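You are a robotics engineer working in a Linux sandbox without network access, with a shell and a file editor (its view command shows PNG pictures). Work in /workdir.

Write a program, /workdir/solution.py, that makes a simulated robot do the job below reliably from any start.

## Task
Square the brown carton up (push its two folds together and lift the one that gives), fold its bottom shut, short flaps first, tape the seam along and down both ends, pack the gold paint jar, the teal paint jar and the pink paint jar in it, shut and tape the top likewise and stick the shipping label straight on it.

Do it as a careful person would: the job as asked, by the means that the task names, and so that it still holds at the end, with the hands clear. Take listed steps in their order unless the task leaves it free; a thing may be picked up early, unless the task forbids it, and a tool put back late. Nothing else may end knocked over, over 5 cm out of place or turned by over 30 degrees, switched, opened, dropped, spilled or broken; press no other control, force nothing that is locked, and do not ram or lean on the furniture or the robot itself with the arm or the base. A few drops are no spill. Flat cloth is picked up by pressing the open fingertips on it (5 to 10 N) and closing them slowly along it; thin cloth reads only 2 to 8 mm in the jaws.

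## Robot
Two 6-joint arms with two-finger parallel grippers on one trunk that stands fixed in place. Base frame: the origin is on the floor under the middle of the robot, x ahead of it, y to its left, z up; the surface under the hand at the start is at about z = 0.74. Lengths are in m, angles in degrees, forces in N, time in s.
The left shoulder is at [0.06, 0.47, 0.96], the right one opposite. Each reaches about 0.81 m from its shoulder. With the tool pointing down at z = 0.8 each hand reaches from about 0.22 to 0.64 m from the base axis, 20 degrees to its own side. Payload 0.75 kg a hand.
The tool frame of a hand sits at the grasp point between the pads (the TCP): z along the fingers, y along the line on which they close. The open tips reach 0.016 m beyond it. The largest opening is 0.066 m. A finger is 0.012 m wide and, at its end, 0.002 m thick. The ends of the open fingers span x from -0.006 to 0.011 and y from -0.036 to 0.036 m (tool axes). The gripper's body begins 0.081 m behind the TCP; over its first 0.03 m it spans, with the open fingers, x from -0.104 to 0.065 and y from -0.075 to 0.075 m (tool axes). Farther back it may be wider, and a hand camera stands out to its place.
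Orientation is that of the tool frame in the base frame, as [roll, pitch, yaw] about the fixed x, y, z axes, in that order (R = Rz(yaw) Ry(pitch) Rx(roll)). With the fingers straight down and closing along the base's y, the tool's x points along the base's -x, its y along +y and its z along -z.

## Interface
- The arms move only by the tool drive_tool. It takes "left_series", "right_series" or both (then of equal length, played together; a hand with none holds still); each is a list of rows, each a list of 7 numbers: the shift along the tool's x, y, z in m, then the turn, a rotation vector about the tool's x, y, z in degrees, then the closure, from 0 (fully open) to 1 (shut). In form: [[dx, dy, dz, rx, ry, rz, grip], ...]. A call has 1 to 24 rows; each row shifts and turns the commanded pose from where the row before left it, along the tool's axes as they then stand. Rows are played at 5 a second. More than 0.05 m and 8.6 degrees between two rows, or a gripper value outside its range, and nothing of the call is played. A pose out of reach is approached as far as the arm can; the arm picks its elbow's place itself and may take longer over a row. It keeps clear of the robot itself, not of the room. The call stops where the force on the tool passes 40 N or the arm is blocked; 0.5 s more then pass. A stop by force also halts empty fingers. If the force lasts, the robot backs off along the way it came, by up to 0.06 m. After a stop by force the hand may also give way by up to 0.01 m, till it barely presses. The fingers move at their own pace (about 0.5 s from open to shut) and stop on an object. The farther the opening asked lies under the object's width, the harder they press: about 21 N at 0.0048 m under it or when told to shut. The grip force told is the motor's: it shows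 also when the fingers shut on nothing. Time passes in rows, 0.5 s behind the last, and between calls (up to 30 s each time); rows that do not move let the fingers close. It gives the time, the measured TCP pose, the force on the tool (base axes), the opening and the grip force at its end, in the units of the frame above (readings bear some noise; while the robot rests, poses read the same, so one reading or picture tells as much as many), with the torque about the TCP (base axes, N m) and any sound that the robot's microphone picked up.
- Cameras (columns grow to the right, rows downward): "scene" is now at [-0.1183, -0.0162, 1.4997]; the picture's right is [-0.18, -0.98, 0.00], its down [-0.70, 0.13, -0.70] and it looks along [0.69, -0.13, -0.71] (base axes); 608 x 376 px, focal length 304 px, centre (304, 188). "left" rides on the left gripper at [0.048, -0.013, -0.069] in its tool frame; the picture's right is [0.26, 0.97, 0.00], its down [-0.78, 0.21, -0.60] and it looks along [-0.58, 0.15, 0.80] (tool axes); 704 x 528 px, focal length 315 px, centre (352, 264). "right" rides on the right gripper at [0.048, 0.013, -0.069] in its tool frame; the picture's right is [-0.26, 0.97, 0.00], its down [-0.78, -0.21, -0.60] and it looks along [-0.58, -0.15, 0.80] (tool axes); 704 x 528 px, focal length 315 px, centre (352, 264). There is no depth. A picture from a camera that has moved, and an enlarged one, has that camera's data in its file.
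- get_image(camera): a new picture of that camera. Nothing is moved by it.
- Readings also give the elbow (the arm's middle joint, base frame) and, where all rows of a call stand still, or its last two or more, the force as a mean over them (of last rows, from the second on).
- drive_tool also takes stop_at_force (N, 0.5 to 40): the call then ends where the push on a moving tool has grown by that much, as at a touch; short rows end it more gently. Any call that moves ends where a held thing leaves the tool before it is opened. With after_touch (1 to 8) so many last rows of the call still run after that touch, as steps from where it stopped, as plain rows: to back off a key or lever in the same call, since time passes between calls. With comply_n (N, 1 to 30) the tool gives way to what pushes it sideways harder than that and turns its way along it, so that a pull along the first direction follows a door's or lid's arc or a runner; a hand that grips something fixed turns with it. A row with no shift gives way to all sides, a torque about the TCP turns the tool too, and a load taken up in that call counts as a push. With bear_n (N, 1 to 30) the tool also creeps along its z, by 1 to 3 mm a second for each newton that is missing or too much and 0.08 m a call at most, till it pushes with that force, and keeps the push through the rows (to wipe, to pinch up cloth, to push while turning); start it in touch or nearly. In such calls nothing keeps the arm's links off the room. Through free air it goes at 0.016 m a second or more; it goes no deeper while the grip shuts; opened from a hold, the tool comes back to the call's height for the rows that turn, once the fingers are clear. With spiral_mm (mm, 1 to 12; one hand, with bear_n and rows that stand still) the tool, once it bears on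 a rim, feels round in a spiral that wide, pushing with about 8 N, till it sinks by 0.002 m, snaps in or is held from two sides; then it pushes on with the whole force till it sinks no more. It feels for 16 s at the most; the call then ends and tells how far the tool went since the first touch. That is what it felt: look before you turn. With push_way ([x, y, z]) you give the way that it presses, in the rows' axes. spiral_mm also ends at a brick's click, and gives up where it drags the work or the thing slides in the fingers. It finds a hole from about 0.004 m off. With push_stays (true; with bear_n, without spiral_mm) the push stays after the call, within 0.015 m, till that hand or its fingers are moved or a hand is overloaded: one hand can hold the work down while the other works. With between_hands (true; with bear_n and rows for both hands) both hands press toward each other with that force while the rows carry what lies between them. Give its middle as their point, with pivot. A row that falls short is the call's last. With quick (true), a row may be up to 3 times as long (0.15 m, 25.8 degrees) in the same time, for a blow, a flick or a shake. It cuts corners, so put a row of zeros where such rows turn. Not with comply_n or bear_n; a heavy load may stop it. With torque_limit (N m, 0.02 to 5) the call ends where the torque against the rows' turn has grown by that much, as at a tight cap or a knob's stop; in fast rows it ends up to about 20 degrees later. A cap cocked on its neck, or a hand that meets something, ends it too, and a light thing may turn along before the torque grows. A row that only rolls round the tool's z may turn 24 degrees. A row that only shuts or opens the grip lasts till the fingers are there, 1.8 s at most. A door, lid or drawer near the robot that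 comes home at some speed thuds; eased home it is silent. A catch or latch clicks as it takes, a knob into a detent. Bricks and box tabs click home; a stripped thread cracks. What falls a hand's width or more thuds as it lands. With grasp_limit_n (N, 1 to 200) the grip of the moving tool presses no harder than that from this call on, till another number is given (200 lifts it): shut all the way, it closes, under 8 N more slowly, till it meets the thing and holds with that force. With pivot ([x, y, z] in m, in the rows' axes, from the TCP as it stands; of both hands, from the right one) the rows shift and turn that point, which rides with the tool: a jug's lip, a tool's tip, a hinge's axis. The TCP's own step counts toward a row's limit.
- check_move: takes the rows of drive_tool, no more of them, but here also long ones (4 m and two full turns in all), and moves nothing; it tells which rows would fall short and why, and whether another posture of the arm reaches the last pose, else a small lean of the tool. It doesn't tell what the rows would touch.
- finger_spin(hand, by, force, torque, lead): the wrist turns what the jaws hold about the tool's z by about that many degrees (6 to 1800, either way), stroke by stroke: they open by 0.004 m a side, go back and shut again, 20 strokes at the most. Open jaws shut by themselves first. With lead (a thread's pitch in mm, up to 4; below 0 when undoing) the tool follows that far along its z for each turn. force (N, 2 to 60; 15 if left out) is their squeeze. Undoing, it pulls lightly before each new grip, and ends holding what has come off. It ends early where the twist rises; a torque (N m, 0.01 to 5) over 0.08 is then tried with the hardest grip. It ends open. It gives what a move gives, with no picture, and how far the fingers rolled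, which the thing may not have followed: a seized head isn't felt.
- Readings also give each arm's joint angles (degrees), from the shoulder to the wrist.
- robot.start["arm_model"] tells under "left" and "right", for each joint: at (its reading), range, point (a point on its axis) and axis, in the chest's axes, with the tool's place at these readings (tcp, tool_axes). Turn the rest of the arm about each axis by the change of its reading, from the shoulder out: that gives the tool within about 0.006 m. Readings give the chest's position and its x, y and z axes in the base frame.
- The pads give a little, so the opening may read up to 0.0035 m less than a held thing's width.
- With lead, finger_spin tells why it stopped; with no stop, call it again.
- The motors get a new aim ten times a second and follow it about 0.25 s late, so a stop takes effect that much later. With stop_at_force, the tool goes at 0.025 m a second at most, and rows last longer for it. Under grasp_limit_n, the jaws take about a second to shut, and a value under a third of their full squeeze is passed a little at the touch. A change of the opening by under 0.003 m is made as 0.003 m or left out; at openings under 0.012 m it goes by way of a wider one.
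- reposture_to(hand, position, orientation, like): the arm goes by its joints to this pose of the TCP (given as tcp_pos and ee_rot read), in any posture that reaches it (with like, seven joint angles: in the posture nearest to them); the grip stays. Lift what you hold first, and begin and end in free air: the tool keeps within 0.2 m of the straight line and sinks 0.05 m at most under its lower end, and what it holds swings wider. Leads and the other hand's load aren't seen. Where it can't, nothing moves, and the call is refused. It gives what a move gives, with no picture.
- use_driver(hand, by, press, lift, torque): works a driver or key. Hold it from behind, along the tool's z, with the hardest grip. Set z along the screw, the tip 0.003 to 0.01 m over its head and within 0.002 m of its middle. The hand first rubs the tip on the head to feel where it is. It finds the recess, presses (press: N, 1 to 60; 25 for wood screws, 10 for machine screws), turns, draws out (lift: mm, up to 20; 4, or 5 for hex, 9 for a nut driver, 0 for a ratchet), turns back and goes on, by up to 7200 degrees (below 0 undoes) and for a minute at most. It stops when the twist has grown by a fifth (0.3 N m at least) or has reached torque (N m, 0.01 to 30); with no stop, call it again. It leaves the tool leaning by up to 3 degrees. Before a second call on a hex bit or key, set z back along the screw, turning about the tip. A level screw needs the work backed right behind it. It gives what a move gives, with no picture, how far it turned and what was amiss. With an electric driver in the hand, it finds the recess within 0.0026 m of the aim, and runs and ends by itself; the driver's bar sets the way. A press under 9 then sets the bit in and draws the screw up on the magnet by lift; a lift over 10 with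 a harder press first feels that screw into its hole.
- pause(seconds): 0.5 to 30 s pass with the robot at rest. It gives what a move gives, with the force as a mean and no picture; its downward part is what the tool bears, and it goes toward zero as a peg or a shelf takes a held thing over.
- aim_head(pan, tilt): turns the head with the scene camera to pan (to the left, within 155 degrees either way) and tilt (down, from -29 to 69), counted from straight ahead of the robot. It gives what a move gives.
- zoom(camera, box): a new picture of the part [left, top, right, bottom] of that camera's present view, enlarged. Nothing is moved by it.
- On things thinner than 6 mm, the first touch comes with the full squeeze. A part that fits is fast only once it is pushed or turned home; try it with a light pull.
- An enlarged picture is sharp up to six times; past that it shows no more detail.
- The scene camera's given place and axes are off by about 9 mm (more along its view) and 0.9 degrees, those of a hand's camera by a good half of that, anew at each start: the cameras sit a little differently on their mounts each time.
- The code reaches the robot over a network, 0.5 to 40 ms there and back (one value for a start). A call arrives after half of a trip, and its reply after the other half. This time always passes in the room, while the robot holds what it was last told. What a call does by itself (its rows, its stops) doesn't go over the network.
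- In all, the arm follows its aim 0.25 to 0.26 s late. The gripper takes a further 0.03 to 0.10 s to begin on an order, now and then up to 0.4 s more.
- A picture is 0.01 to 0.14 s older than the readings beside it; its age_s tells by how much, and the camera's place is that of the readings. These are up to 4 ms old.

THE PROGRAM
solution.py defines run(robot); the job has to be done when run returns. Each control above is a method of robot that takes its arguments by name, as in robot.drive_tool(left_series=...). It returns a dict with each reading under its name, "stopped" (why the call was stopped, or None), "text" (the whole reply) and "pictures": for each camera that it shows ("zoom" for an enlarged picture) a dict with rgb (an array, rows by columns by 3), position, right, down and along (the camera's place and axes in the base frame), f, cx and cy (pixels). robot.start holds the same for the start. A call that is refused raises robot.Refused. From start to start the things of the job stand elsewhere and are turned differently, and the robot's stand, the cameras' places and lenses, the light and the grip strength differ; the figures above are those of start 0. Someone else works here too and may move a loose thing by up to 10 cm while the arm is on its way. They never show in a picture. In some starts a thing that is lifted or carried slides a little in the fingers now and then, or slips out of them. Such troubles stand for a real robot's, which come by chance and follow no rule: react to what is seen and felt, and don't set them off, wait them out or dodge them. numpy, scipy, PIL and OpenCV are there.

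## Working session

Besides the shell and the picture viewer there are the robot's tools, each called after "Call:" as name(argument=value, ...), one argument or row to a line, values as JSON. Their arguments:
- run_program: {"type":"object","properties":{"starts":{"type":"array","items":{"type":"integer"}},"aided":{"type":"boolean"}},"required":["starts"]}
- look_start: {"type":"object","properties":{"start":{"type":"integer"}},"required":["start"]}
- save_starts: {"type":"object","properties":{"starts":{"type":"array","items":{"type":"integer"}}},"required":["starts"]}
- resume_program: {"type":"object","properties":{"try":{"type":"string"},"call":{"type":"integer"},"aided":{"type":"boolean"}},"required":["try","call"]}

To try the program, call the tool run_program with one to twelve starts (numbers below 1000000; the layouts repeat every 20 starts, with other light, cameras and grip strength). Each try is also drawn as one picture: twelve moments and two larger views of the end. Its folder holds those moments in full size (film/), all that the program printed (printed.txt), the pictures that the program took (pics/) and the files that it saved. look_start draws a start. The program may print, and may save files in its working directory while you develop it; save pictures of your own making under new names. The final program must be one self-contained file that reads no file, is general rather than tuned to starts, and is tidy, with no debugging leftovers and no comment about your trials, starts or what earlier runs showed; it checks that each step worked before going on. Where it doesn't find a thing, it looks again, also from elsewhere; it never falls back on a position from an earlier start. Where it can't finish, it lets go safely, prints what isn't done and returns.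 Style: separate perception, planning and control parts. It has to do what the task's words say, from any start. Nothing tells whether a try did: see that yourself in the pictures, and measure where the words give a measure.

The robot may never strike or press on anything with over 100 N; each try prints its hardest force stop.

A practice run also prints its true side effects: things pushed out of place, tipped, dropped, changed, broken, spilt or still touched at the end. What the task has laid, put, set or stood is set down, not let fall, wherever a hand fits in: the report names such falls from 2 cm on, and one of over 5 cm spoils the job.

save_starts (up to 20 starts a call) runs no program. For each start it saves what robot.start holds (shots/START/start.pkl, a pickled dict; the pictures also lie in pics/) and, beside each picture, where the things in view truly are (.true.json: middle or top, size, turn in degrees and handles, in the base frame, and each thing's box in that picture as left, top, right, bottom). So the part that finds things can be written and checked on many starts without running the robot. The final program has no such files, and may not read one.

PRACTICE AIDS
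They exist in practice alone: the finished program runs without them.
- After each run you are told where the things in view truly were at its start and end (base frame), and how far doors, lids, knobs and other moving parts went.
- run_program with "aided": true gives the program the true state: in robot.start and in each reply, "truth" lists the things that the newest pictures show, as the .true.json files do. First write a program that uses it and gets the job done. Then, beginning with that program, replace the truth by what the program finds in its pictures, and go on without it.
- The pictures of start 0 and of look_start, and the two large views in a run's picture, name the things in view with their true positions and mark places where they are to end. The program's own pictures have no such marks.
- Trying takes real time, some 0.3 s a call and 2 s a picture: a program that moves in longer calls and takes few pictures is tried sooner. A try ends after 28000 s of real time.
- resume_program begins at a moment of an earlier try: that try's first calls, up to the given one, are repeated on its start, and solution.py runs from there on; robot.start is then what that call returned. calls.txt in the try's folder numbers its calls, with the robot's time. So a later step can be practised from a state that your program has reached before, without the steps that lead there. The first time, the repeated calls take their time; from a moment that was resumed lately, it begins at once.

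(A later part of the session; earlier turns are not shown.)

```bash
cd /workdir && wc -l src/* && cat src/a_geom.py src/b_things.py
```

```text
  183 src/a_geom.py
  149 src/b_things.py
  357 src/c_percept.py
  480 src/d_plan.py
  209 src/e_control.py
  520 src/f_job.py
  148 src/z_dev.py
 2046 total
import re
from dataclasses import dataclass, replace
from functools import cached_property, lru_cache

import cv2
import numpy as np
from scipy import ndimage, optimize
from scipy.spatial.transform import Rotation

# =====================================================================================================
# Geometry
# =====================================================================================================

UP = np.array([0.0, 0.0, 1.0])


def vec(*parts):
    return np.array(parts, float)


def sin(degrees):
    return np.sin(np.radians(degrees))


def cos(degrees):
    return np.cos(np.radians(degrees))


def atan(y, x):
    return np.degrees(np.arctan2(y, x))


def norm(v):
    return float(np.linalg.norm(v))


def unit(v):
    return np.asarray(v, float) / norm(v)


def wrap(degrees, period=360):
    return (degrees + period / 2) % period - period / 2


def turn(rotation_vector):
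    """Rotation matrix of a rotation vector in degrees."""
    return cv2.Rodrigues(np.radians(np.asarray(rotation_vector, float)))[0]


def turn_of(matrix):
    return np.degrees(Rotation.from_matrix(matrix).as_rotvec())


def rx(degrees):
    return turn((degrees, 0, 0))


def ry(degrees):
    return turn((0, degrees, 0))


def rz(degrees):
    return turn((0, 0, degrees))


def axes(z, y=None, x=None):
    """Axes with the given z, and with y or x as near to the given one as that allows."""
    z = unit(z)
    if y is None:
        y = np.cross(z, x)
    x = unit(np.cross(y, z))
    return np.column_stack([x, np.cross(z, x), z])


class Pose:
    """A place and axes; also a frame in which points and other poses are given."""

    def __init__(self, p, R=np.eye(3)):
        self.p, self.R = np.array(p, float), np.array(R, float)

    def __matmul__(self, other):
        if isinstance(other, Pose):
            return Pose(self @ other.p, self.R @ other.R)
        return self.p + np.asarray(other, float) @ self.R.T

    def inverse(self):
        return Pose(-self.R.T @ self.p, self.R.T)

    def shifted(self, *shift):
        return Pose(self.p + np.ravel(shift), self.R)

    def toward(self, other, share):
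        return Pose(self.p + share * (other.p - self.p), self.R @ turn(share * turn_of(self.R.T @ other.R)))

    @property
    def yaw(self):
        return atan(self.R[1, 0], self.R[0, 0])


# ----- the arms ---------------------------------------------------------------------------------------

HANDS = ("left", "right")
SIDE = {"left": 1, "right": -1}
UPPER_ARM, FOREARM, HAND, ELBOW_OFFSET = 0.3059, 0.3, 0.1997, 11.31
FULL_OPENING = 0.066
JOINT_RANGE = np.array([[-175, 175], [-104, 70], [2, 178], [-175, 175], [-105, 126], [-175, 175]], float)


def shoulder(hand):
    return vec(0.06, 0.47 * SIDE[hand], 0.96)


def tool_at(hand, joints):
    """Forward kinematics."""
    swing, lift, elbow, twist, bend, roll = joints
    s = -SIDE[hand]
    forearm = rz(s * swing) @ ry(lift + elbow - 90)
    wrist = shoulder(hand) + rz(s * swing) @ ry(lift + ELBOW_OFFSET) @ UP * UPPER_ARM + forearm[:, 0] * FOREARM
    R = forearm @ rx(s * twist) @ ry(bend) @ rx(s * roll) @ ry(90)
    return Pose(wrist + R[:, 2] * HAND, R)


def joints_for(hand, pose):
    """Inverse kinematics with the elbow up and the wrist bent forward, for a pose within reach."""
    s = -SIDE[hand]
    wrist = pose.p - pose.R[:, 2] * HAND - shoulder(hand)
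    swing, out, reach = atan(wrist[1], wrist[0]), norm(wrist[:2]), norm(wrist)
    inner = np.degrees(np.arccos((UPPER_ARM ** 2 + reach ** 2 - FOREARM ** 2) / (2 * UPPER_ARM * reach)))
    lean = atan(out, wrist[2]) - inner
    pitch = atan(UPPER_ARM * cos(lean) - wrist[2], out - UPPER_ARM * sin(lean))
    M = (rz(swing) @ ry(pitch)).T @ pose.R @ ry(-90)
    bend = np.degrees(np.arccos(np.clip(M[0, 0], -1, 1)))
    lift = lean - ELBOW_OFFSET
    return vec(s * swing, lift, pitch + 90 - lift, s * atan(M[1, 0], -M[2, 0]), bend, s * atan(M[0, 1], M[0, 2]))


def within_reach(hand, pose):
    """The pose itself, or the nearest one with the same axes that the arm reaches."""
    wrist = pose @ (0, 0, -HAND) - shoulder(hand)
    return pose.shifted(unit(wrist) * np.clip(norm(wrist), 0.06, UPPER_ARM + FOREARM - 0.006) - wrist)


def flip_wrist(joints):
    """The other posture of the wrist for the same pose."""
    return wrap(joints * vec(1, 1, 1, 1, -1, 1) + vec(0, 0, 0, 180, 0, 180))


def joints_near(hand, pose, like):
    joints = joints_for(hand, within_reach(hand, pose))
    return min((joints, flip_wrist(joints)), key=lambda option: norm(option - like))


def between(poses, step=0.02, swing=5.0):
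    """The poses with more of them in between."""
    path = [poses[0]]
    for first, second in zip(poses, poses[1:]):
        way = first.inverse() @ second
        count = int(np.ceil(max(norm(way.p) / step, norm(turn_of(way.R)) / swing, 1e-9)))
        path += [first.toward(second, (k + 1) / count) for k in range(count)]
    return path


def wrist_travel(hand, first, second):
    """Degrees that the forearm would twist between two poses at its fastest pace; it whirls near a straight wrist."""
    twists = [joints_for(hand, within_reach(hand, first.toward(second, k / 4)))[3] for k in range(5)]
    return 4 * np.abs(wrap(np.diff(twists), 180)).max()


def postures(hand, poses):
    """The joints along the poses, for each of the wrist's two postures; the arm keeps the one that it begins in."""
    joints = np.array([joints_for(hand, within_reach(hand, pose)) for pose in poses])
    return [np.unwrap(each, period=360, axis=0) for each in (joints, flip_wrist(joints))]


def joint_spare(joints):
    """Degrees to the nearest joint limit."""
    return float(np.minimum(joints - JOINT_RANGE[:, 0], JOINT_RANGE[:, 1] - joints).min())


def least_bend(joints):
    """Degrees by which the wrist stays bent on its way through the joints; near straight, the forearm whirls."""
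    bends = joints[:, 4] * np.exp(1j * np.radians(joints[:, 3]))
    return float(np.abs(np.interp(np.linspace(0, len(bends) - 1, 12 * len(bends)), range(len(bends)), bends)).min())
# ----- the things -------------------------------------------------------------------------------------
# A shape is a list of convex parts, each an array of its corners.

TABLE = 0.74
PLATE_FRONT, PLATE_REAR, PLATE_SIDE, PLATE_TOP = 0.18, -0.24, 0.605, 0.83
JARS = ("gold", "teal", "pink")
JAR_RADIUS, JAR_HEIGHT = 0.024, 0.064
LENGTH, WIDTH, DEPTH, FLAP, CARD = 0.22, 0.15, 0.096, 0.075, 0.0035
LABEL_LENGTH, LABEL_WIDTH, FEEDER_TOP = 0.114, 0.076, 0.815


def block(xs, ys, zs):
    return np.array([(x, y, z) for x in xs for y in ys for z in zs], float)


def cylinder(x, y, radius, zs):
    return np.array([(x + radius * cos(a), y + radius * sin(a), z) for a in range(0, 360, 15) for z in zs])


def placed(pose, shape):
    return [pose @ part for part in shape]


def on_table(x, y, yaw=0.0, height=0.0):
    return Pose((x, y, TABLE + height), rz(yaw))


JAR = [cylinder(0, 0, 0.0238, (0.003, 0.043)), cylinder(0, 0, 0.0225, (0.05, JAR_HEIGHT))]
LABEL = [block((-LABEL_LENGTH / 2, LABEL_LENGTH / 2), (-LABEL_WIDTH / 2, LABEL_WIDTH / 2), (0,))]
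FEEDER = [block((-0.034, 0.086), (-0.06, 0.06), (TABLE - FEEDER_TOP, 0)), *LABEL]
LEAFLET = [np.array([(x, y, z) for x, z in ((0, 0), (0.134, 0.265)) for y in (-0.21, 0.21)])]
LEAFLET_BULK = [block((0.134 * k / 10, 0.19), (-0.21, 0.21), (0, 0.265 * (k + 0.5) / 10)) for k in range(10)]
PLATE = [block((PLATE_REAR, PLATE_FRONT), (-PLATE_SIDE, PLATE_SIDE), (PLATE_TOP - 0.03, PLATE_TOP))]

# The tape gun's frame: from the middle of the roller, x toward the nose, z up as the gun lies on the table.
GUN_AXIS_HEIGHT = 0.029
GUN_ROLL = [cylinder(-0.108, 0.06, 0.054, (-0.023, 0.025))]
GUN_RED = [cylinder(-0.108, 0.06, 0.037, (0.026,)), block((-0.291, -0.166), (0.0235, 0.0435), (-0.017, 0.017))]
GUN_STRIP = [cylinder(0, 0, 0.012, (-0.023, 0.025)),
             np.array([(x, y, z) for x, y in ((-0.064, 0.091), (-0.01, -0.007)) for z in (-0.023, 0.025)])]
GUN = GUN_ROLL + GUN_RED + GUN_STRIP


def handle_grip(pitch, along, across, up):
    """The tool in the gun's frame."""
    return Pose((along, across, up), axes((sin(pitch), 0, -cos(pitch)), y=(0, -1, 0)))


# The gun is taken at 35 degrees. It may swing down in the jaws, at most till it rests against the hand.
TAKING_GRIP, SWUNG_GRIP = handle_grip(35, -0.195, 0.0315, -0.006), handle_grip(49, -0.206, 0.035, -0.008)

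# How far the short and the long flaps of one end are folded in.
FLAPS_OPEN, SHORTS_IN, HALF_SHUT, FLAPS_SHUT = (0, 0), (93, 0), (93, 45), (93, 90)
STANDING, LYING, UPSIDE_DOWN = 0, -90, -180
FLAT_SKEW = 88.0


def wall_frame(kind, side, skew):
    """The middle of a wall's inner face, y outward. Side 1 is the left short wall and the far long one."""
    if kind == "short":
        return Pose((-side * LENGTH / 2, 0, 0), rz(90 * side - skew))
    return Pose(side * WIDTH / 2 * vec(sin(skew), cos(skew), 0), rz(90 - 90 * side))


HINGE_HEIGHT = {"short": DEPTH / 2 - 0.004, "long": DEPTH / 2}


@lru_cache(maxsize=64)
def carton_panels(skew, flaps, other_flaps):
    panels = []
    for index, (kind, span) in enumerate((("short", WIDTH), ("long", LENGTH))):
        flap = block((0.0025 - span / 2, span / 2 - 0.0025), (0, CARD), (0, FLAP))
        parts = [block((-span / 2, span / 2), (0, CARD), (-DEPTH / 2, DEPTH / 2))]
        parts += [(Pose((0, 0, HINGE_HEIGHT[kind]), rx(angles[index])) @ flap) * (1, 1, end)
                  for end, angles in ((1, flaps), (-1, other_flaps))]
        panels += [wall_frame(kind, side, skew) @ part for side in (1, -1) for part in parts]
    return np.array(panels)


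@dataclass(frozen=True)
class Carton:
    """The carton, resting on the table.

    Its frame lies in its middle, with x along the seam toward the right hand and z toward the end that is worked on.
    That end is up while it stands and toward the robot while it lies. Skew is how far it is from square.
    """

    x: float
    y: float
    heading: float = 0.0
    roll: float = STANDING
    skew: float = 0.0
    flaps: tuple = FLAPS_OPEN
    other_flaps: tuple = FLAPS_OPEN

    def but(self, **changes):
        return replace(self, **changes)

    def at(self, place):
        return self.but(x=place[0], y=place[1], heading=place[2])

    def toward(self, other, share):
        return self.but(**{name: getattr(self, name) + share * (getattr(other, name) - getattr(self, name))
                           for name in ("x", "y", "heading", "roll", "skew")})

    @property
    def is_tube(self):
        """Whether the end that is not worked on is still open."""
        return self.other_flaps == FLAPS_OPEN

    @property
    def may_shear(self):
        """It does unless it lies flat or an end is shut."""
        return self.skew != FLAT_SKEW and FLAPS_SHUT not in (self.flaps, self.other_flaps)

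    @property
    def place(self):
        return vec(self.x, self.y, self.heading)

    @property
    def p(self):
        return self.pose.p

    @cached_property
    def pose(self):
        R = rz(self.heading) @ ry(self.roll) @ rz(-90)
        return Pose((self.x, self.y, TABLE - (carton_panels(self.skew, self.flaps, self.other_flaps) @ R[2]).min()), R)

    @property
    def shape(self):
        return self.pose @ carton_panels(self.skew, self.flaps, self.other_flaps)

    @property
    def rim(self):
        return self.pose @ Pose((0, 0, DEPTH / 2))

    def hinge(self, kind, hand):
        """On the crease of the flap that this hand works: y outward, z along the open flap."""
        return self.pose @ wall_frame(kind, SIDE[hand], self.skew) @ Pose((0, CARD / 2, HINGE_HEIGHT[kind]))

    @property
    def floor(self):
        """While it lies: on the table under the middle of its lower wall, x away from the robot."""
        return on_table(self.x, self.y, self.heading) @ Pose((0, WIDTH / 2 * sin(self.skew), 0))

    def skewed(self, skew):
        """While it lies: with another skew and the lower wall left in its place."""
        x, y, _ = self.floor @ (0, -WIDTH / 2 * sin(skew), 0)
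        return self.but(x=x, y=y, skew=skew)
```

```bash
cd /workdir && cat src/d_plan.py
```

```text
# =====================================================================================================
# Planning
# =====================================================================================================

DOWN = axes(-UP, y=(0, 1, 0))
FINGERTIP = vec(0.002, 0, 0.016)


def aimed(azimuth, tilt):
    """Fingers down, and tilted to point toward the azimuth."""
    return rz(azimuth) @ ry(-tilt) @ DOWN


def tip_at(point, R):
    """The tool's pose that puts the middle of the fingertips at the point."""
    return Pose(np.asarray(point) - R @ FINGERTIP, R)


def bearing(hand, point):
    return atan(*(point - shoulder(hand))[1::-1])


def stretch(hand, pose):
    return norm(pose @ (0, 0, -HAND) - shoulder(hand))


def eased(hand, pose, limit=0.58):
    """The pose, leant about the fingertips toward the shoulder as far as the arm's reach needs it."""
    tip = pose @ FINGERTIP
    axis = unit(np.cross(-pose.R[:, 2], shoulder(hand) - tip))
    leant = (tip_at(tip, turn(degrees * axis) @ pose.R) for degrees in range(0, 46, 3))
    return min(leant, key=lambda each: max(stretch(hand, each), limit))


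# ----- where the hands go at the carton ---------------------------------------------------------------

# A hand's tilt at a fold, and whether its long camera stalk points away from the robot (1) or toward it (-1).
OPENING_STANCES = {"left": (36, -1), "right": (33, 1)}
LEANING_SKEW, HELD_SKEW, HANGING_SKEW, OVERBENT_SKEW = 37.0, 15.0, 28.0, -60.0


def at_fold(floor, hand, y, z, stance):
    """The shut fingers beside the lying carton, their thin edge along its fold."""
    tilt, facing = stance
    return floor @ tip_at((0, y, z), axes((0, -SIDE[hand] * sin(tilt), -cos(tilt)), x=(-facing, 0, 0)))


def fold_y(hand):
    return LENGTH / 2 if hand == "left" else -LENGTH / 2 - WIDTH


def beside_fold(floor, hand, gap, z, stances=OPENING_STANCES):
    return at_fold(floor, hand, fold_y(hand) + SIDE[hand] * gap, z, stances[hand])


def on_arc(floor, angle, push=0.0, inward=0.0, z=0.007):
    """The right hand in the fold that rises."""
    radius = WIDTH - inward
    return at_fold(floor, "right", -LENGTH / 2 - 0.002 - radius * cos(angle) + push, z + radius * sin(angle),
                   OPENING_STANCES["right"])


def raising(floor, angle, along, z=0.0):
    """The left hand in its fold, which it lifts along the wall's slope."""
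    point = LENGTH / 2 + 0.0015 - along * cos(angle) + 0.002 * sin(angle), z + along * sin(angle)
    return at_fold(floor, "left", *point, (np.interp(along, (0, 0.015, 0.035, 0.06), (36, 42, 50, 58)), -1))


def pinch(carton, hand, out, back=0.0, tilt=None, slant=0.0, aside=0.0, deep=0.02):
    """The grip on the edge of a short flap that is bent out. The hand tilts outward and slants along the edge."""
    s, tilt = SIDE[hand], out if tilt is None else tilt
    edge = carton.hinge("short", hand) @ Pose((0, 0, 0), rx(-out)) @ Pose((s * aside, 0, FLAP), rx(out - tilt))
    z = vec(-s * sin(slant), 0, -cos(slant))
    return edge @ Pose((deep - back) * z, axes(z, y=(0, s, 0)))


def by_short_flap(carton, hand, out, back=0.0, tilt=None):
    """The grip by which the standing carton is carried."""
    return pinch(carton, hand, out, back, tilt, slant=0 if hand == "left" else -18)


def standing_up(lying, standing):
    """The left hand's ways to the lying carton's near flap and round with it. Its grip takes out some skew."""
    def grip(carton, out, back=0.0):
        return pinch(carton, "left", out, back, slant=45, aside=0.041, deep=0.028)

    cartons = turning(lying.but(skew=min(lying.skew, HELD_SKEW)), standing)
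    outward = 0.012 * lying.hinge("short", "left").R[:, 1] * lying.is_tube
    return ([Pose(grip(lying, 0, back).p + outward, grip(cartons[0], 0).R) for back in (0.06, 0.035, 0)],
            [grip(carton, 1.5 * k).shifted(0, 0, up) for k, (carton, up) in
             enumerate(zip(cartons, (0.01, 0.025, 0.03, 0.03, 0.03, 0.03, 0.022)))])


def turning(first, last, count=6):
    return [first.toward(last, k / count) for k in range(count + 1)]


PUSHING_GAP = 0.045


def astride(carton, hand, y, z, lean=0.0):
    """The open jaws astride a short wall and its flap; the hand's cameras stay above the long flaps."""
    return carton.hinge("short", hand) @ tip_at((-0.018, y, z), rx(-lean) @ axes((-sin(12), 0, -cos(12)), x=(1, 0, 0)))


def push_short(carton, hand, angle, up=0.0, lean=23.0):
    """The outer finger's pad on a short flap that is folded in by the angle. The pad keeps the walls from giving way."""
    pad = rx(angle) @ (0, CARD / 2, 0.05)
    return astride(carton, hand, pad[1] - PUSHING_GAP / 2 * cos(lean), pad[2] + PUSHING_GAP / 2 * sin(lean) + up, lean)


HOLD_AT, HOLDING_GAP = -0.045, 0.048


def on_seam(carton, across, z):
    """The left hand over the seam, its jaws across it."""
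    rim = carton.rim
    R = eased("left", tip_at(rim @ (HOLD_AT, 0, -0.013), aimed(rim.yaw - 22, 30)), 0.575).R
    return tip_at(rim @ (HOLD_AT, across, z), R)


def push_long(carton, hand, angle, up=0.0):
    """The outer finger's pad on a long flap that is folded in by the angle; the inner finger stays above both flaps."""
    hinge = carton.hinge("long", hand)
    if hand == "left":
        R, along, gap = turn(-30 * hinge.R[:, 0]) @ on_seam(carton, 0, 0).R, HOLD_AT + 0.01, FULL_OPENING
    else:
        R, along, gap = hinge.R @ rz(28) @ axes((0, -sin(41), -cos(41)), x=(1, 0, 0)), -HOLD_AT - 0.04, HOLDING_GAP
    pad = hinge @ (rx(angle) @ (along, CARD / 2, np.interp(angle, (0, 50), (0.057, 0.052))) + up * UP)
    return tip_at(pad - np.sign(R[:, 1] @ hinge.R[:, 1]) * R[:, 1] * gap / 2, R)


def beside_seam(carton, along, across, z):
    """The left hand on its flap, leaning out of the tape gun's way."""
    return carton.rim @ tip_at((along, across, z), rx(-45) @ aimed(0, 10))


def hug(carton, hand, slope, gap, lift=0.0):
    """The open fingertips on a short wall, for the quarter turn from upside down to lying; half way they slope so far down."""
    out, down = vec(-SIDE[hand], 0, 0), unit((0, -1, 1))
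    R = axes(down * sin(slope) - out * cos(slope), x=down + out)
    return (carton.pose @ Pose(out * (LENGTH / 2 + CARD + gap) - R @ (-0.006, 0, 0.016), R)).shifted(0, 0, lift)


# ----- the jars ---------------------------------------------------------------------------------------

JAR_GRIP = 0.061
# Where each jar is let down and where it ends, along and across the seam, and the hand's azimuth and tilt.
BERTHS = (((0, 0.036), (-0.002, 0.053), 0, 15), ((0, -0.036), (-0.002, -0.053), 180, 15), ((0.024, 0), (0.006, 0), 180, 8))


def jar_grip(foot, azimuth, tilt, up=0.0):
    return Pose(foot + (JAR_GRIP + up) * UP, aimed(azimuth, tilt))


def tilt_for(hand, *feet):
    """The least tilt with which the hand reaches jars at these places."""
    return min(range(0, 46, 5), key=lambda tilt: max(
        0.575, *(stretch(hand, jar_grip(foot, bearing(hand, foot), tilt, up)) for foot in feet for up in (0, 0.09))))


def in_berth(carton, berth, spot, up):
    floor = carton.pose @ (*spot, 0)
    return jar_grip(vec(*floor[:2], TABLE + CARD), carton.heading + berth[2], berth[3], up)


# ----- the tape gun -----------------------------------------------------------------------------------

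def gun_pickup(gun, askew=16):
    """The ways down to the handle, up with the gun on its nose, and round till its roll faces the work.

    The hand keeps askew to the arm by that much, so that the wrist is never straight.
    """
    grip = gun @ TAKING_GRIP.p
    yaw = max(gun.yaw, bearing("right", grip) + askew)

    def at(pitch, swing=0.0, up=0.0, lag=0.0):
        nose = rz(yaw + swing) @ ry(pitch) @ (vec(0.012, 0.0315, -GUN_AXIS_HEIGHT) - TAKING_GRIP.p)
        return Pose((*grip[:2], TABLE - nose[2] + up), rz(yaw + swing) @ ry(lag) @ TAKING_GRIP.R)

    return ([at(0, up=0.065), at(0)], [at(pitch, pitch / 2) for pitch in (10, 20, 30, 34)],
            [at(pitch, swing, up, pitch - 26) for pitch, swing, up in
             ((50, 35, 0.05), (65, 70, 0.1), (65, 100, 0.14), (65, 130, 0.14))])


def roller_at(carton, along, z, lean, across=0.0):
    """The gun's frame with the roller over the seam; the handle leans toward the robot."""
    return carton.rim @ Pose((along, across, z), ry(-lean) @ np.column_stack([(0, 0, -1), (1, 0, 0), (0, -1, 0)]))


TAPE_ROUTE = ((0.17, 0.03, -10), (0.15, -0.025, -25), (0.11, -0.025, -25), (0.1, 0.035, 8), (0.1, 0.01, 8),
              (-0.095, 0.01, 8), (-0.138, 0.025, 50), (-0.135, -0.015, 68), (-0.12, -0.045, 66), (-0.16, 0.06, 15))


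# ----- the label --------------------------------------------------------------------------------------

LABEL_PINCH = -0.04


def label_grip(label, tilt, along=0.0, up=0.0, back=0.0, azimuth=0.0):
    """The jaws above and below the label's near end."""
    R = rz(azimuth) @ ry(tilt) @ axes((1, 0, 0), y=UP)
    return label @ Pose(vec(LABEL_PINCH + along, 0, up) - R @ (FINGERTIP + (0, 0, back)), R)


def label_place(carton):
    """On the left half of the top, lying along the seam."""
    return carton.rim @ Pose((0, 0.031, 0.002))


def on_label(label, along, across, z):
    return label @ tip_at((along, across, z), rz(135) @ aimed(0, 25))


# ----- room to move -----------------------------------------------------------------------------------

# Balls (x, y, z, radius) that fill a hand, in its tool frame, and the tape gun, in its own.
HAND_BALLS = np.array([(0, 0.057, -0.092, 0.02), (0, -0.057, -0.092, 0.02), (0, 0.025, -0.098, 0.028),
                       (0, -0.025, -0.098, 0.028), (-0.082, 0, -0.108, 0.03), (-0.045, 0, -0.11, 0.026),
                       (-0.03, 0.04, -0.1, 0.022), (-0.03, -0.04, -0.1, 0.022),
                       (0.052, 0.013, -0.072, 0.014), (0.052, -0.013, -0.072, 0.014), (0, 0, -0.14, 0.035),
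                       (0, 0, -0.2, 0.045), (0.002, 0, -0.045, 0.022), (0.002, 0, -0.015, 0.012), (0.002, 0, 0.01, 0.004)])
GUN_BALLS = np.array([(-0.108 + 0.028 * cos(a), 0.06 + 0.028 * sin(a), 0, 0.031) for a in range(0, 360, 60)]
                     + [(x, 0.033, 0, 0.019) for x in (-0.18, -0.23, -0.275)] + [(0, 0, z, 0.015) for z in (-0.015, 0.015)])


def balls_at(pose, balls):
    return np.column_stack([pose @ balls[:, :3], balls[:, 3]])


def arm_balls(hand, pose, joints):
    """The hand and the forearm."""
    wrist = pose @ (0, 0, -HAND)
    elbow = shoulder(hand) + rz(-SIDE[hand] * joints[0]) @ ry(joints[1] + ELBOW_OFFSET) @ UP * UPPER_ARM
    forearm = [(*(wrist + share * (elbow - wrist)), 0.035) for share in (0.25, 0.5)]
    return np.vstack([balls_at(pose, HAND_BALLS), forearm])


def carton_balls(carton):
    corners = carton.shape[:, [0, 1, 4, 5]]
    points = np.concatenate([corners, (corners + corners[:, [2, 3, 0, 1]]) / 2]).reshape(-1, 3)
    return np.column_stack([points, np.zeros(len(points))])


def shortfall(have, comfortable):
    return np.maximum(0.0, 1 - have / comfortable) ** 2


class Room:
    """What stands about on the table, as columns, and how hard it makes a move."""

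    CELL, CORNER, CELLS = 0.008, vec(0.0, -0.9, TABLE), (110, 230, 40)

    def __init__(self, shape, table_edge):
        self.table_edge = table_edge
        heights = np.zeros(self.CELLS[:2], np.float32)
        for part in sorted(PLATE + list(shape), key=lambda part: part[:, 2].max()):
            corners = np.int32((part[:, 1::-1] - self.CORNER[1::-1]) / self.CELL * 16)
            cv2.fillConvexPoly(heights, cv2.convexHull(corners), part[:, 2].max() - TABLE, cv2.LINE_8, 4)
        solid = np.arange(self.CELLS[2]) * self.CELL < heights[..., None]
        self.distance = (ndimage.distance_transform_edt(~solid) - ndimage.distance_transform_edt(solid)) * self.CELL

    def gap(self, balls):
        cells = ((balls[:, :3] - self.CORNER) / self.CELL).T
        return (ndimage.map_coordinates(self.distance, cells, order=1, mode="nearest") - balls[:, 3]).min()

    def carton_strain(self, *cartons):
        """About 1 where the carton touches something or comes near to falling off the table."""
        return max(shortfall(self.gap(carton_balls(carton)), 0.025) + shortfall(carton.x - self.table_edge - 0.065, 0.025)
                   for carton in cartons)

    def strain(self, hand, poses, grip=None, comfortable=0.025):
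        """About 1 where the arm, going through the poses, touches something or is at the end of its reach or a joint."""
        options = postures(hand, poses)
        balls = [arm_balls(hand, pose, joints) for pose, joints in zip(poses, options[0])]
        balls += [balls_at(pose @ grip.inverse(), GUN_BALLS) for pose in poses if grip is not None]
        return (shortfall(self.gap(np.vstack(balls)), comfortable)
                + shortfall(0.602 - max(stretch(hand, pose) for pose in poses), 0.025)
                + shortfall(max(map(joint_spare, options)), 12) + shortfall(least_bend(options[0]), 15))

    def both(self, way):
        return sum(self.strain(hand, way(hand)) for hand in HANDS)


def easiest(strain, usual, steps):
    """The numbers near the usual ones with the least strain."""
    def score(x):
        return -strain(x) - 0.004 * np.sum(((x - usual) / steps) ** 2)

    best, top = climb(score, usual, steps, 2)
    if top > -0.15:
        return best
    scattered = usual + steps * np.random.default_rng(0).uniform(-3.5, 3.5, (60 * len(usual), len(usual)))
    fits = [(best, top)] + [climb(score, start, steps, 2) for start in sorted(scattered, key=score)[-2:]]
    return max(fits, key=lambda result: result[1])[0]


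# ----- the ways to and from the work ------------------------------------------------------------------

CLEAR_HEIGHT = 1.03
PARKED = vec(-45, -20, 85)


def raised(hand, joints):
    """The joints that hold the hand as these do, but above everything on the table."""
    pose = tool_at(hand, joints)
    balls = balls_at(pose, HAND_BALLS)
    pose = pose.shifted(0, 0, max(0.0, CLEAR_HEIGHT - (balls[:, 2] - balls[:, 3]).min()))
    wrist = pose @ (0, 0, -HAND) - shoulder(hand)
    excess = norm(wrist[:2]) - np.sqrt(0.575 ** 2 - wrist[2] ** 2)
    pose = pose.shifted(-unit(wrist * (1, 1, 0)) * max(0.0, excess))
    return np.clip(joints_near(hand, pose, joints), JOINT_RANGE[:, 0] + 3, JOINT_RANGE[:, 1] - 3)


def way_out(hand, joints):
    """Up, and out to the side, where the arm hides nothing."""
    up = raised(hand, joints)
    return [up, np.r_[PARKED, up[3:]]]


def rows_between(hand, first, last, pace):
    """How many rows it takes to turn the joints evenly from the first to the last."""
    poses = [tool_at(hand, first + k / 8 * (last - first)) for k in range(9)]
    steps = [before.inverse() @ after for before, after in zip(poses, poses[1:])]
    return int(max(np.abs(last - first).max() / 9, *(8 * max(norm(s.p) / 0.042, norm(turn_of(s.R)) / 7.5) for s in steps)) / pace) + 1


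def posture_for(hand, path):
    """Joints for the first pose from which the path can be played, with the forearm twisted little if that will do."""
    return max(postures(hand, between(path)), key=lambda joints: min(joint_spare(joints), 20) - abs(joints[0, 3]) / 30)[0]


def way_in(hand, path):
    """From the side to the first pose of a path."""
    joints = posture_for(hand, path)
    return way_out(hand, joints)[::-1] + [joints]


# ----- the places at which the work is done -----------------------------------------------------------

def plan_parking(room, bare, foot):
    """The nearest spot out of the work's way for a jar; bare tells how much of a spot's ground is bare table."""
    spots = [vec(x, y, TABLE) for x in np.arange(room.table_edge + 0.06, 0.5, 0.02) for y in np.arange(0.3, 0.8, 0.02)]
    free = [spot for spot in spots if room.gap(np.array([(*spot[:2], TABLE + 0.03, 0)])) > 0.075 and bare(spot) > 0.9]
    return min(free, key=lambda spot: norm(spot - foot) + abs(spot[0] - 0.36), default=None)


def reaching_strain(room, lying):
    return room.strain("left", standing_up(lying, lying)[0])


def opening_strain(room, flat, along):
    floor = flat.floor @ Pose((along, 0, 0))
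    ways = {"left": [beside_fold(floor, "left", 0.018, 0), raising(floor, 80, 0.035), raising(floor, 115, 0.06)],
            "right": [beside_fold(floor, "right", 0.018, 0), on_arc(floor, 60), on_arc(floor, 115)]}
    return (room.carton_strain(flat, flat.skewed(-26.0)) + room.both(ways.get) + shortfall(0.045 - abs(along), 0.035)
            + reaching_strain(room, flat.skewed(LEANING_SKEW)))


def plan_opening(room, flat):
    """Where the flat carton is opened, which is where it lies if that will do, and how far along the folds."""
    along = easiest(lambda x: opening_strain(room, flat, x[0]), vec(0), vec(0.01))[0]
    if opening_strain(room, flat, along) < 0.15:
        return flat, along
    usual = vec(np.clip(flat.x, 0.38, 0.43), max(flat.y, -0.19), -5, 0)
    best = easiest(lambda x: opening_strain(room, flat.at(x), x[3]), usual, vec(0.02, 0.04, 8, 0.015))
    return flat.at(best), best[3]


def sliding_strain(room, flat, goal, stances, along):
    floors = [carton.floor @ Pose((along, 0, 0)) for carton in (flat, goal)]
    return shortfall(0.1 - abs(along), 0.04) + room.both(
        lambda hand: [beside_fold(floor, hand, 0.016, 0, stances) for floor in floors])


def plan_sliding(room, flat, goal):
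    """The two hands' stances, and their place along the folds."""
    def plan(x, facing):
        return {"left": (x[0], facing), "right": (x[1], 1)}, x[2]

    plans = [plan(easiest(lambda x: sliding_strain(room, flat, goal, *plan(x, facing)), vec(22, 22, 0), vec(5, 5, 0.02)), facing)
             for facing in (1, -1)]
    return min(plans, key=lambda each: round(sliding_strain(room, flat, goal, *each), 1))


def carrying_strain(room, carton):
    return room.both(lambda hand: [by_short_flap(carton, hand, 10, 0.045)])


def standing_strain(room, lying, standing):
    return (room.carton_strain(*turning(lying, standing, 3)) + room.strain("left", standing_up(lying, standing)[1])
            + carrying_strain(room, standing) + (0 if lying.is_tube else packing_strain(room, standing)))


def plan_standing(room, lying):
    """Where the lying carton is stood up."""
    standing = lying.but(roll=STANDING, skew=HANGING_SKEW if lying.is_tube else lying.skew)
    usual = vec(0.36, -0.02, 25) if lying.is_tube else vec(0.37, 0.03, 10)
    return standing.at(easiest(lambda x: standing_strain(room, lying, standing.at(x)), usual, vec(0.015, 0.03, 6)))


def plan_overbending(room, carton, skew):
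    """Where the carton is bent to that skew."""
    bent = carton.but(skew=skew)
    return bent.at(easiest(lambda x: room.carton_strain(bent.at(x)) + carrying_strain(room, bent.at(x)),
                           vec(0.37, -0.05, 25 + skew / 2), vec(0.015, 0.03, 6)))


def taping_strain(room, carton):
    shut = carton.but(flaps=FLAPS_SHUT)
    left = [push_long(carton, "left", -18, 0.045), push_long(carton, "left", 66), on_seam(shut, 0, -0.013),
            beside_seam(shut, 0, 0.05, 0)]
    right = [push_long(carton, "right", -18, 0.045), push_long(carton, "right", 58)]
    return (room.carton_strain(carton) + room.strain("left", left) + room.strain("right", right)
            + room.strain("right", [roller_at(shut, *point) @ SWUNG_GRIP for point in TAPE_ROUTE], SWUNG_GRIP)
            + carrying_strain(room, carton)
            + room.both(lambda hand: [push_short(carton, hand, -15, 0.04), push_short(carton, hand, 115)])
            + room.both(lambda hand: [astride(carton, hand, -0.015, z) for z in (0.055, -0.025)]))


def hug_strain(room, first, last, slopes):
    way = turning(first, last, 4)
    return room.carton_strain(*way) + sum(
        room.strain(hand, [hug(step, hand, slope, gap, lift) for step, gap, lift in
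                           zip(way, (0.035, 0, 0, 0, 0.035), (0, 0.022, 0.022, 0.022, 0))])
        for hand, slope in zip(HANDS, slopes))


def lying_after(taped):
    """The carton with its taped end up, told from its open end."""
    return taped.but(roll=UPSIDE_DOWN, skew=-taped.skew, flaps=FLAPS_OPEN, other_flaps=FLAPS_SHUT)


def plan_taping(room, carton):
    """Where the standing carton is shut and taped."""
    def strain(x):
        tipping = room.both(lambda hand: [hug(lying_after(carton.at(x)), hand, 42, 0.035)])
        return taping_strain(room, carton.at(x)) + (tipping if carton.is_tube else 0)

    return carton.at(easiest(strain, vec(0.385, -0.11, 52), vec(0.015, 0.03, 5)))


def packing_strain(room, carton):
    return sum(room.strain("left", [in_berth(carton, berth, berth[0], 0.19), in_berth(carton, berth, berth[1], 0)])
               for berth in BERTHS)


def plan_jar_azimuth(room, carton, berth, foot):
    """The hand's azimuth at the jar, from which it gets to the berth within its joints' range."""
    def strain(azimuth):
        way = [jar_grip(foot, azimuth, berth[3], up) for up in (0, 0.19)] + [in_berth(carton, berth, berth[0], 0.19)]
        return room.strain("left", between(way, 0.1, 30)) + 0.05 * (wrap(azimuth - carton.heading - berth[2]) / 180) ** 2

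    return min(range(-180, 180, 15), key=strain)


def plan_hug(room, carton):
    """Where the upside-down carton is laid on its side, and the two hands' slopes for it."""
    lying = carton.but(roll=LYING)

    def strain(x):
        return hug_strain(room, carton, lying.at(x), x[3:]) + reaching_strain(room, lying.at(x))

    best = max((easiest(strain, vec(0.4, -0.03, 10, slope, 42), vec(0.015, 0.04, 8, 3, 3)) for slope in (32, 48)),
               key=lambda x: -strain(x))
    return lying.at(best), dict(zip(HANDS, best[3:]))


def label_route(label, tilt, azimuth):
    return [label_grip(label, tilt, back=0.04, azimuth=azimuth), label_grip(label, tilt, azimuth=azimuth),
            label_grip(label, tilt, -0.06, 0.04, azimuth=azimuth)]


def plan_label(room, label):
    """The hand's tilt and azimuth for taking the label, and the strain of it."""
    def strain(x):
        return room.strain("left", label_route(label, *x), comfortable=0.015)

    best = easiest(strain, vec(15, 0), vec(3, 4))
    return best, strain(best)
```

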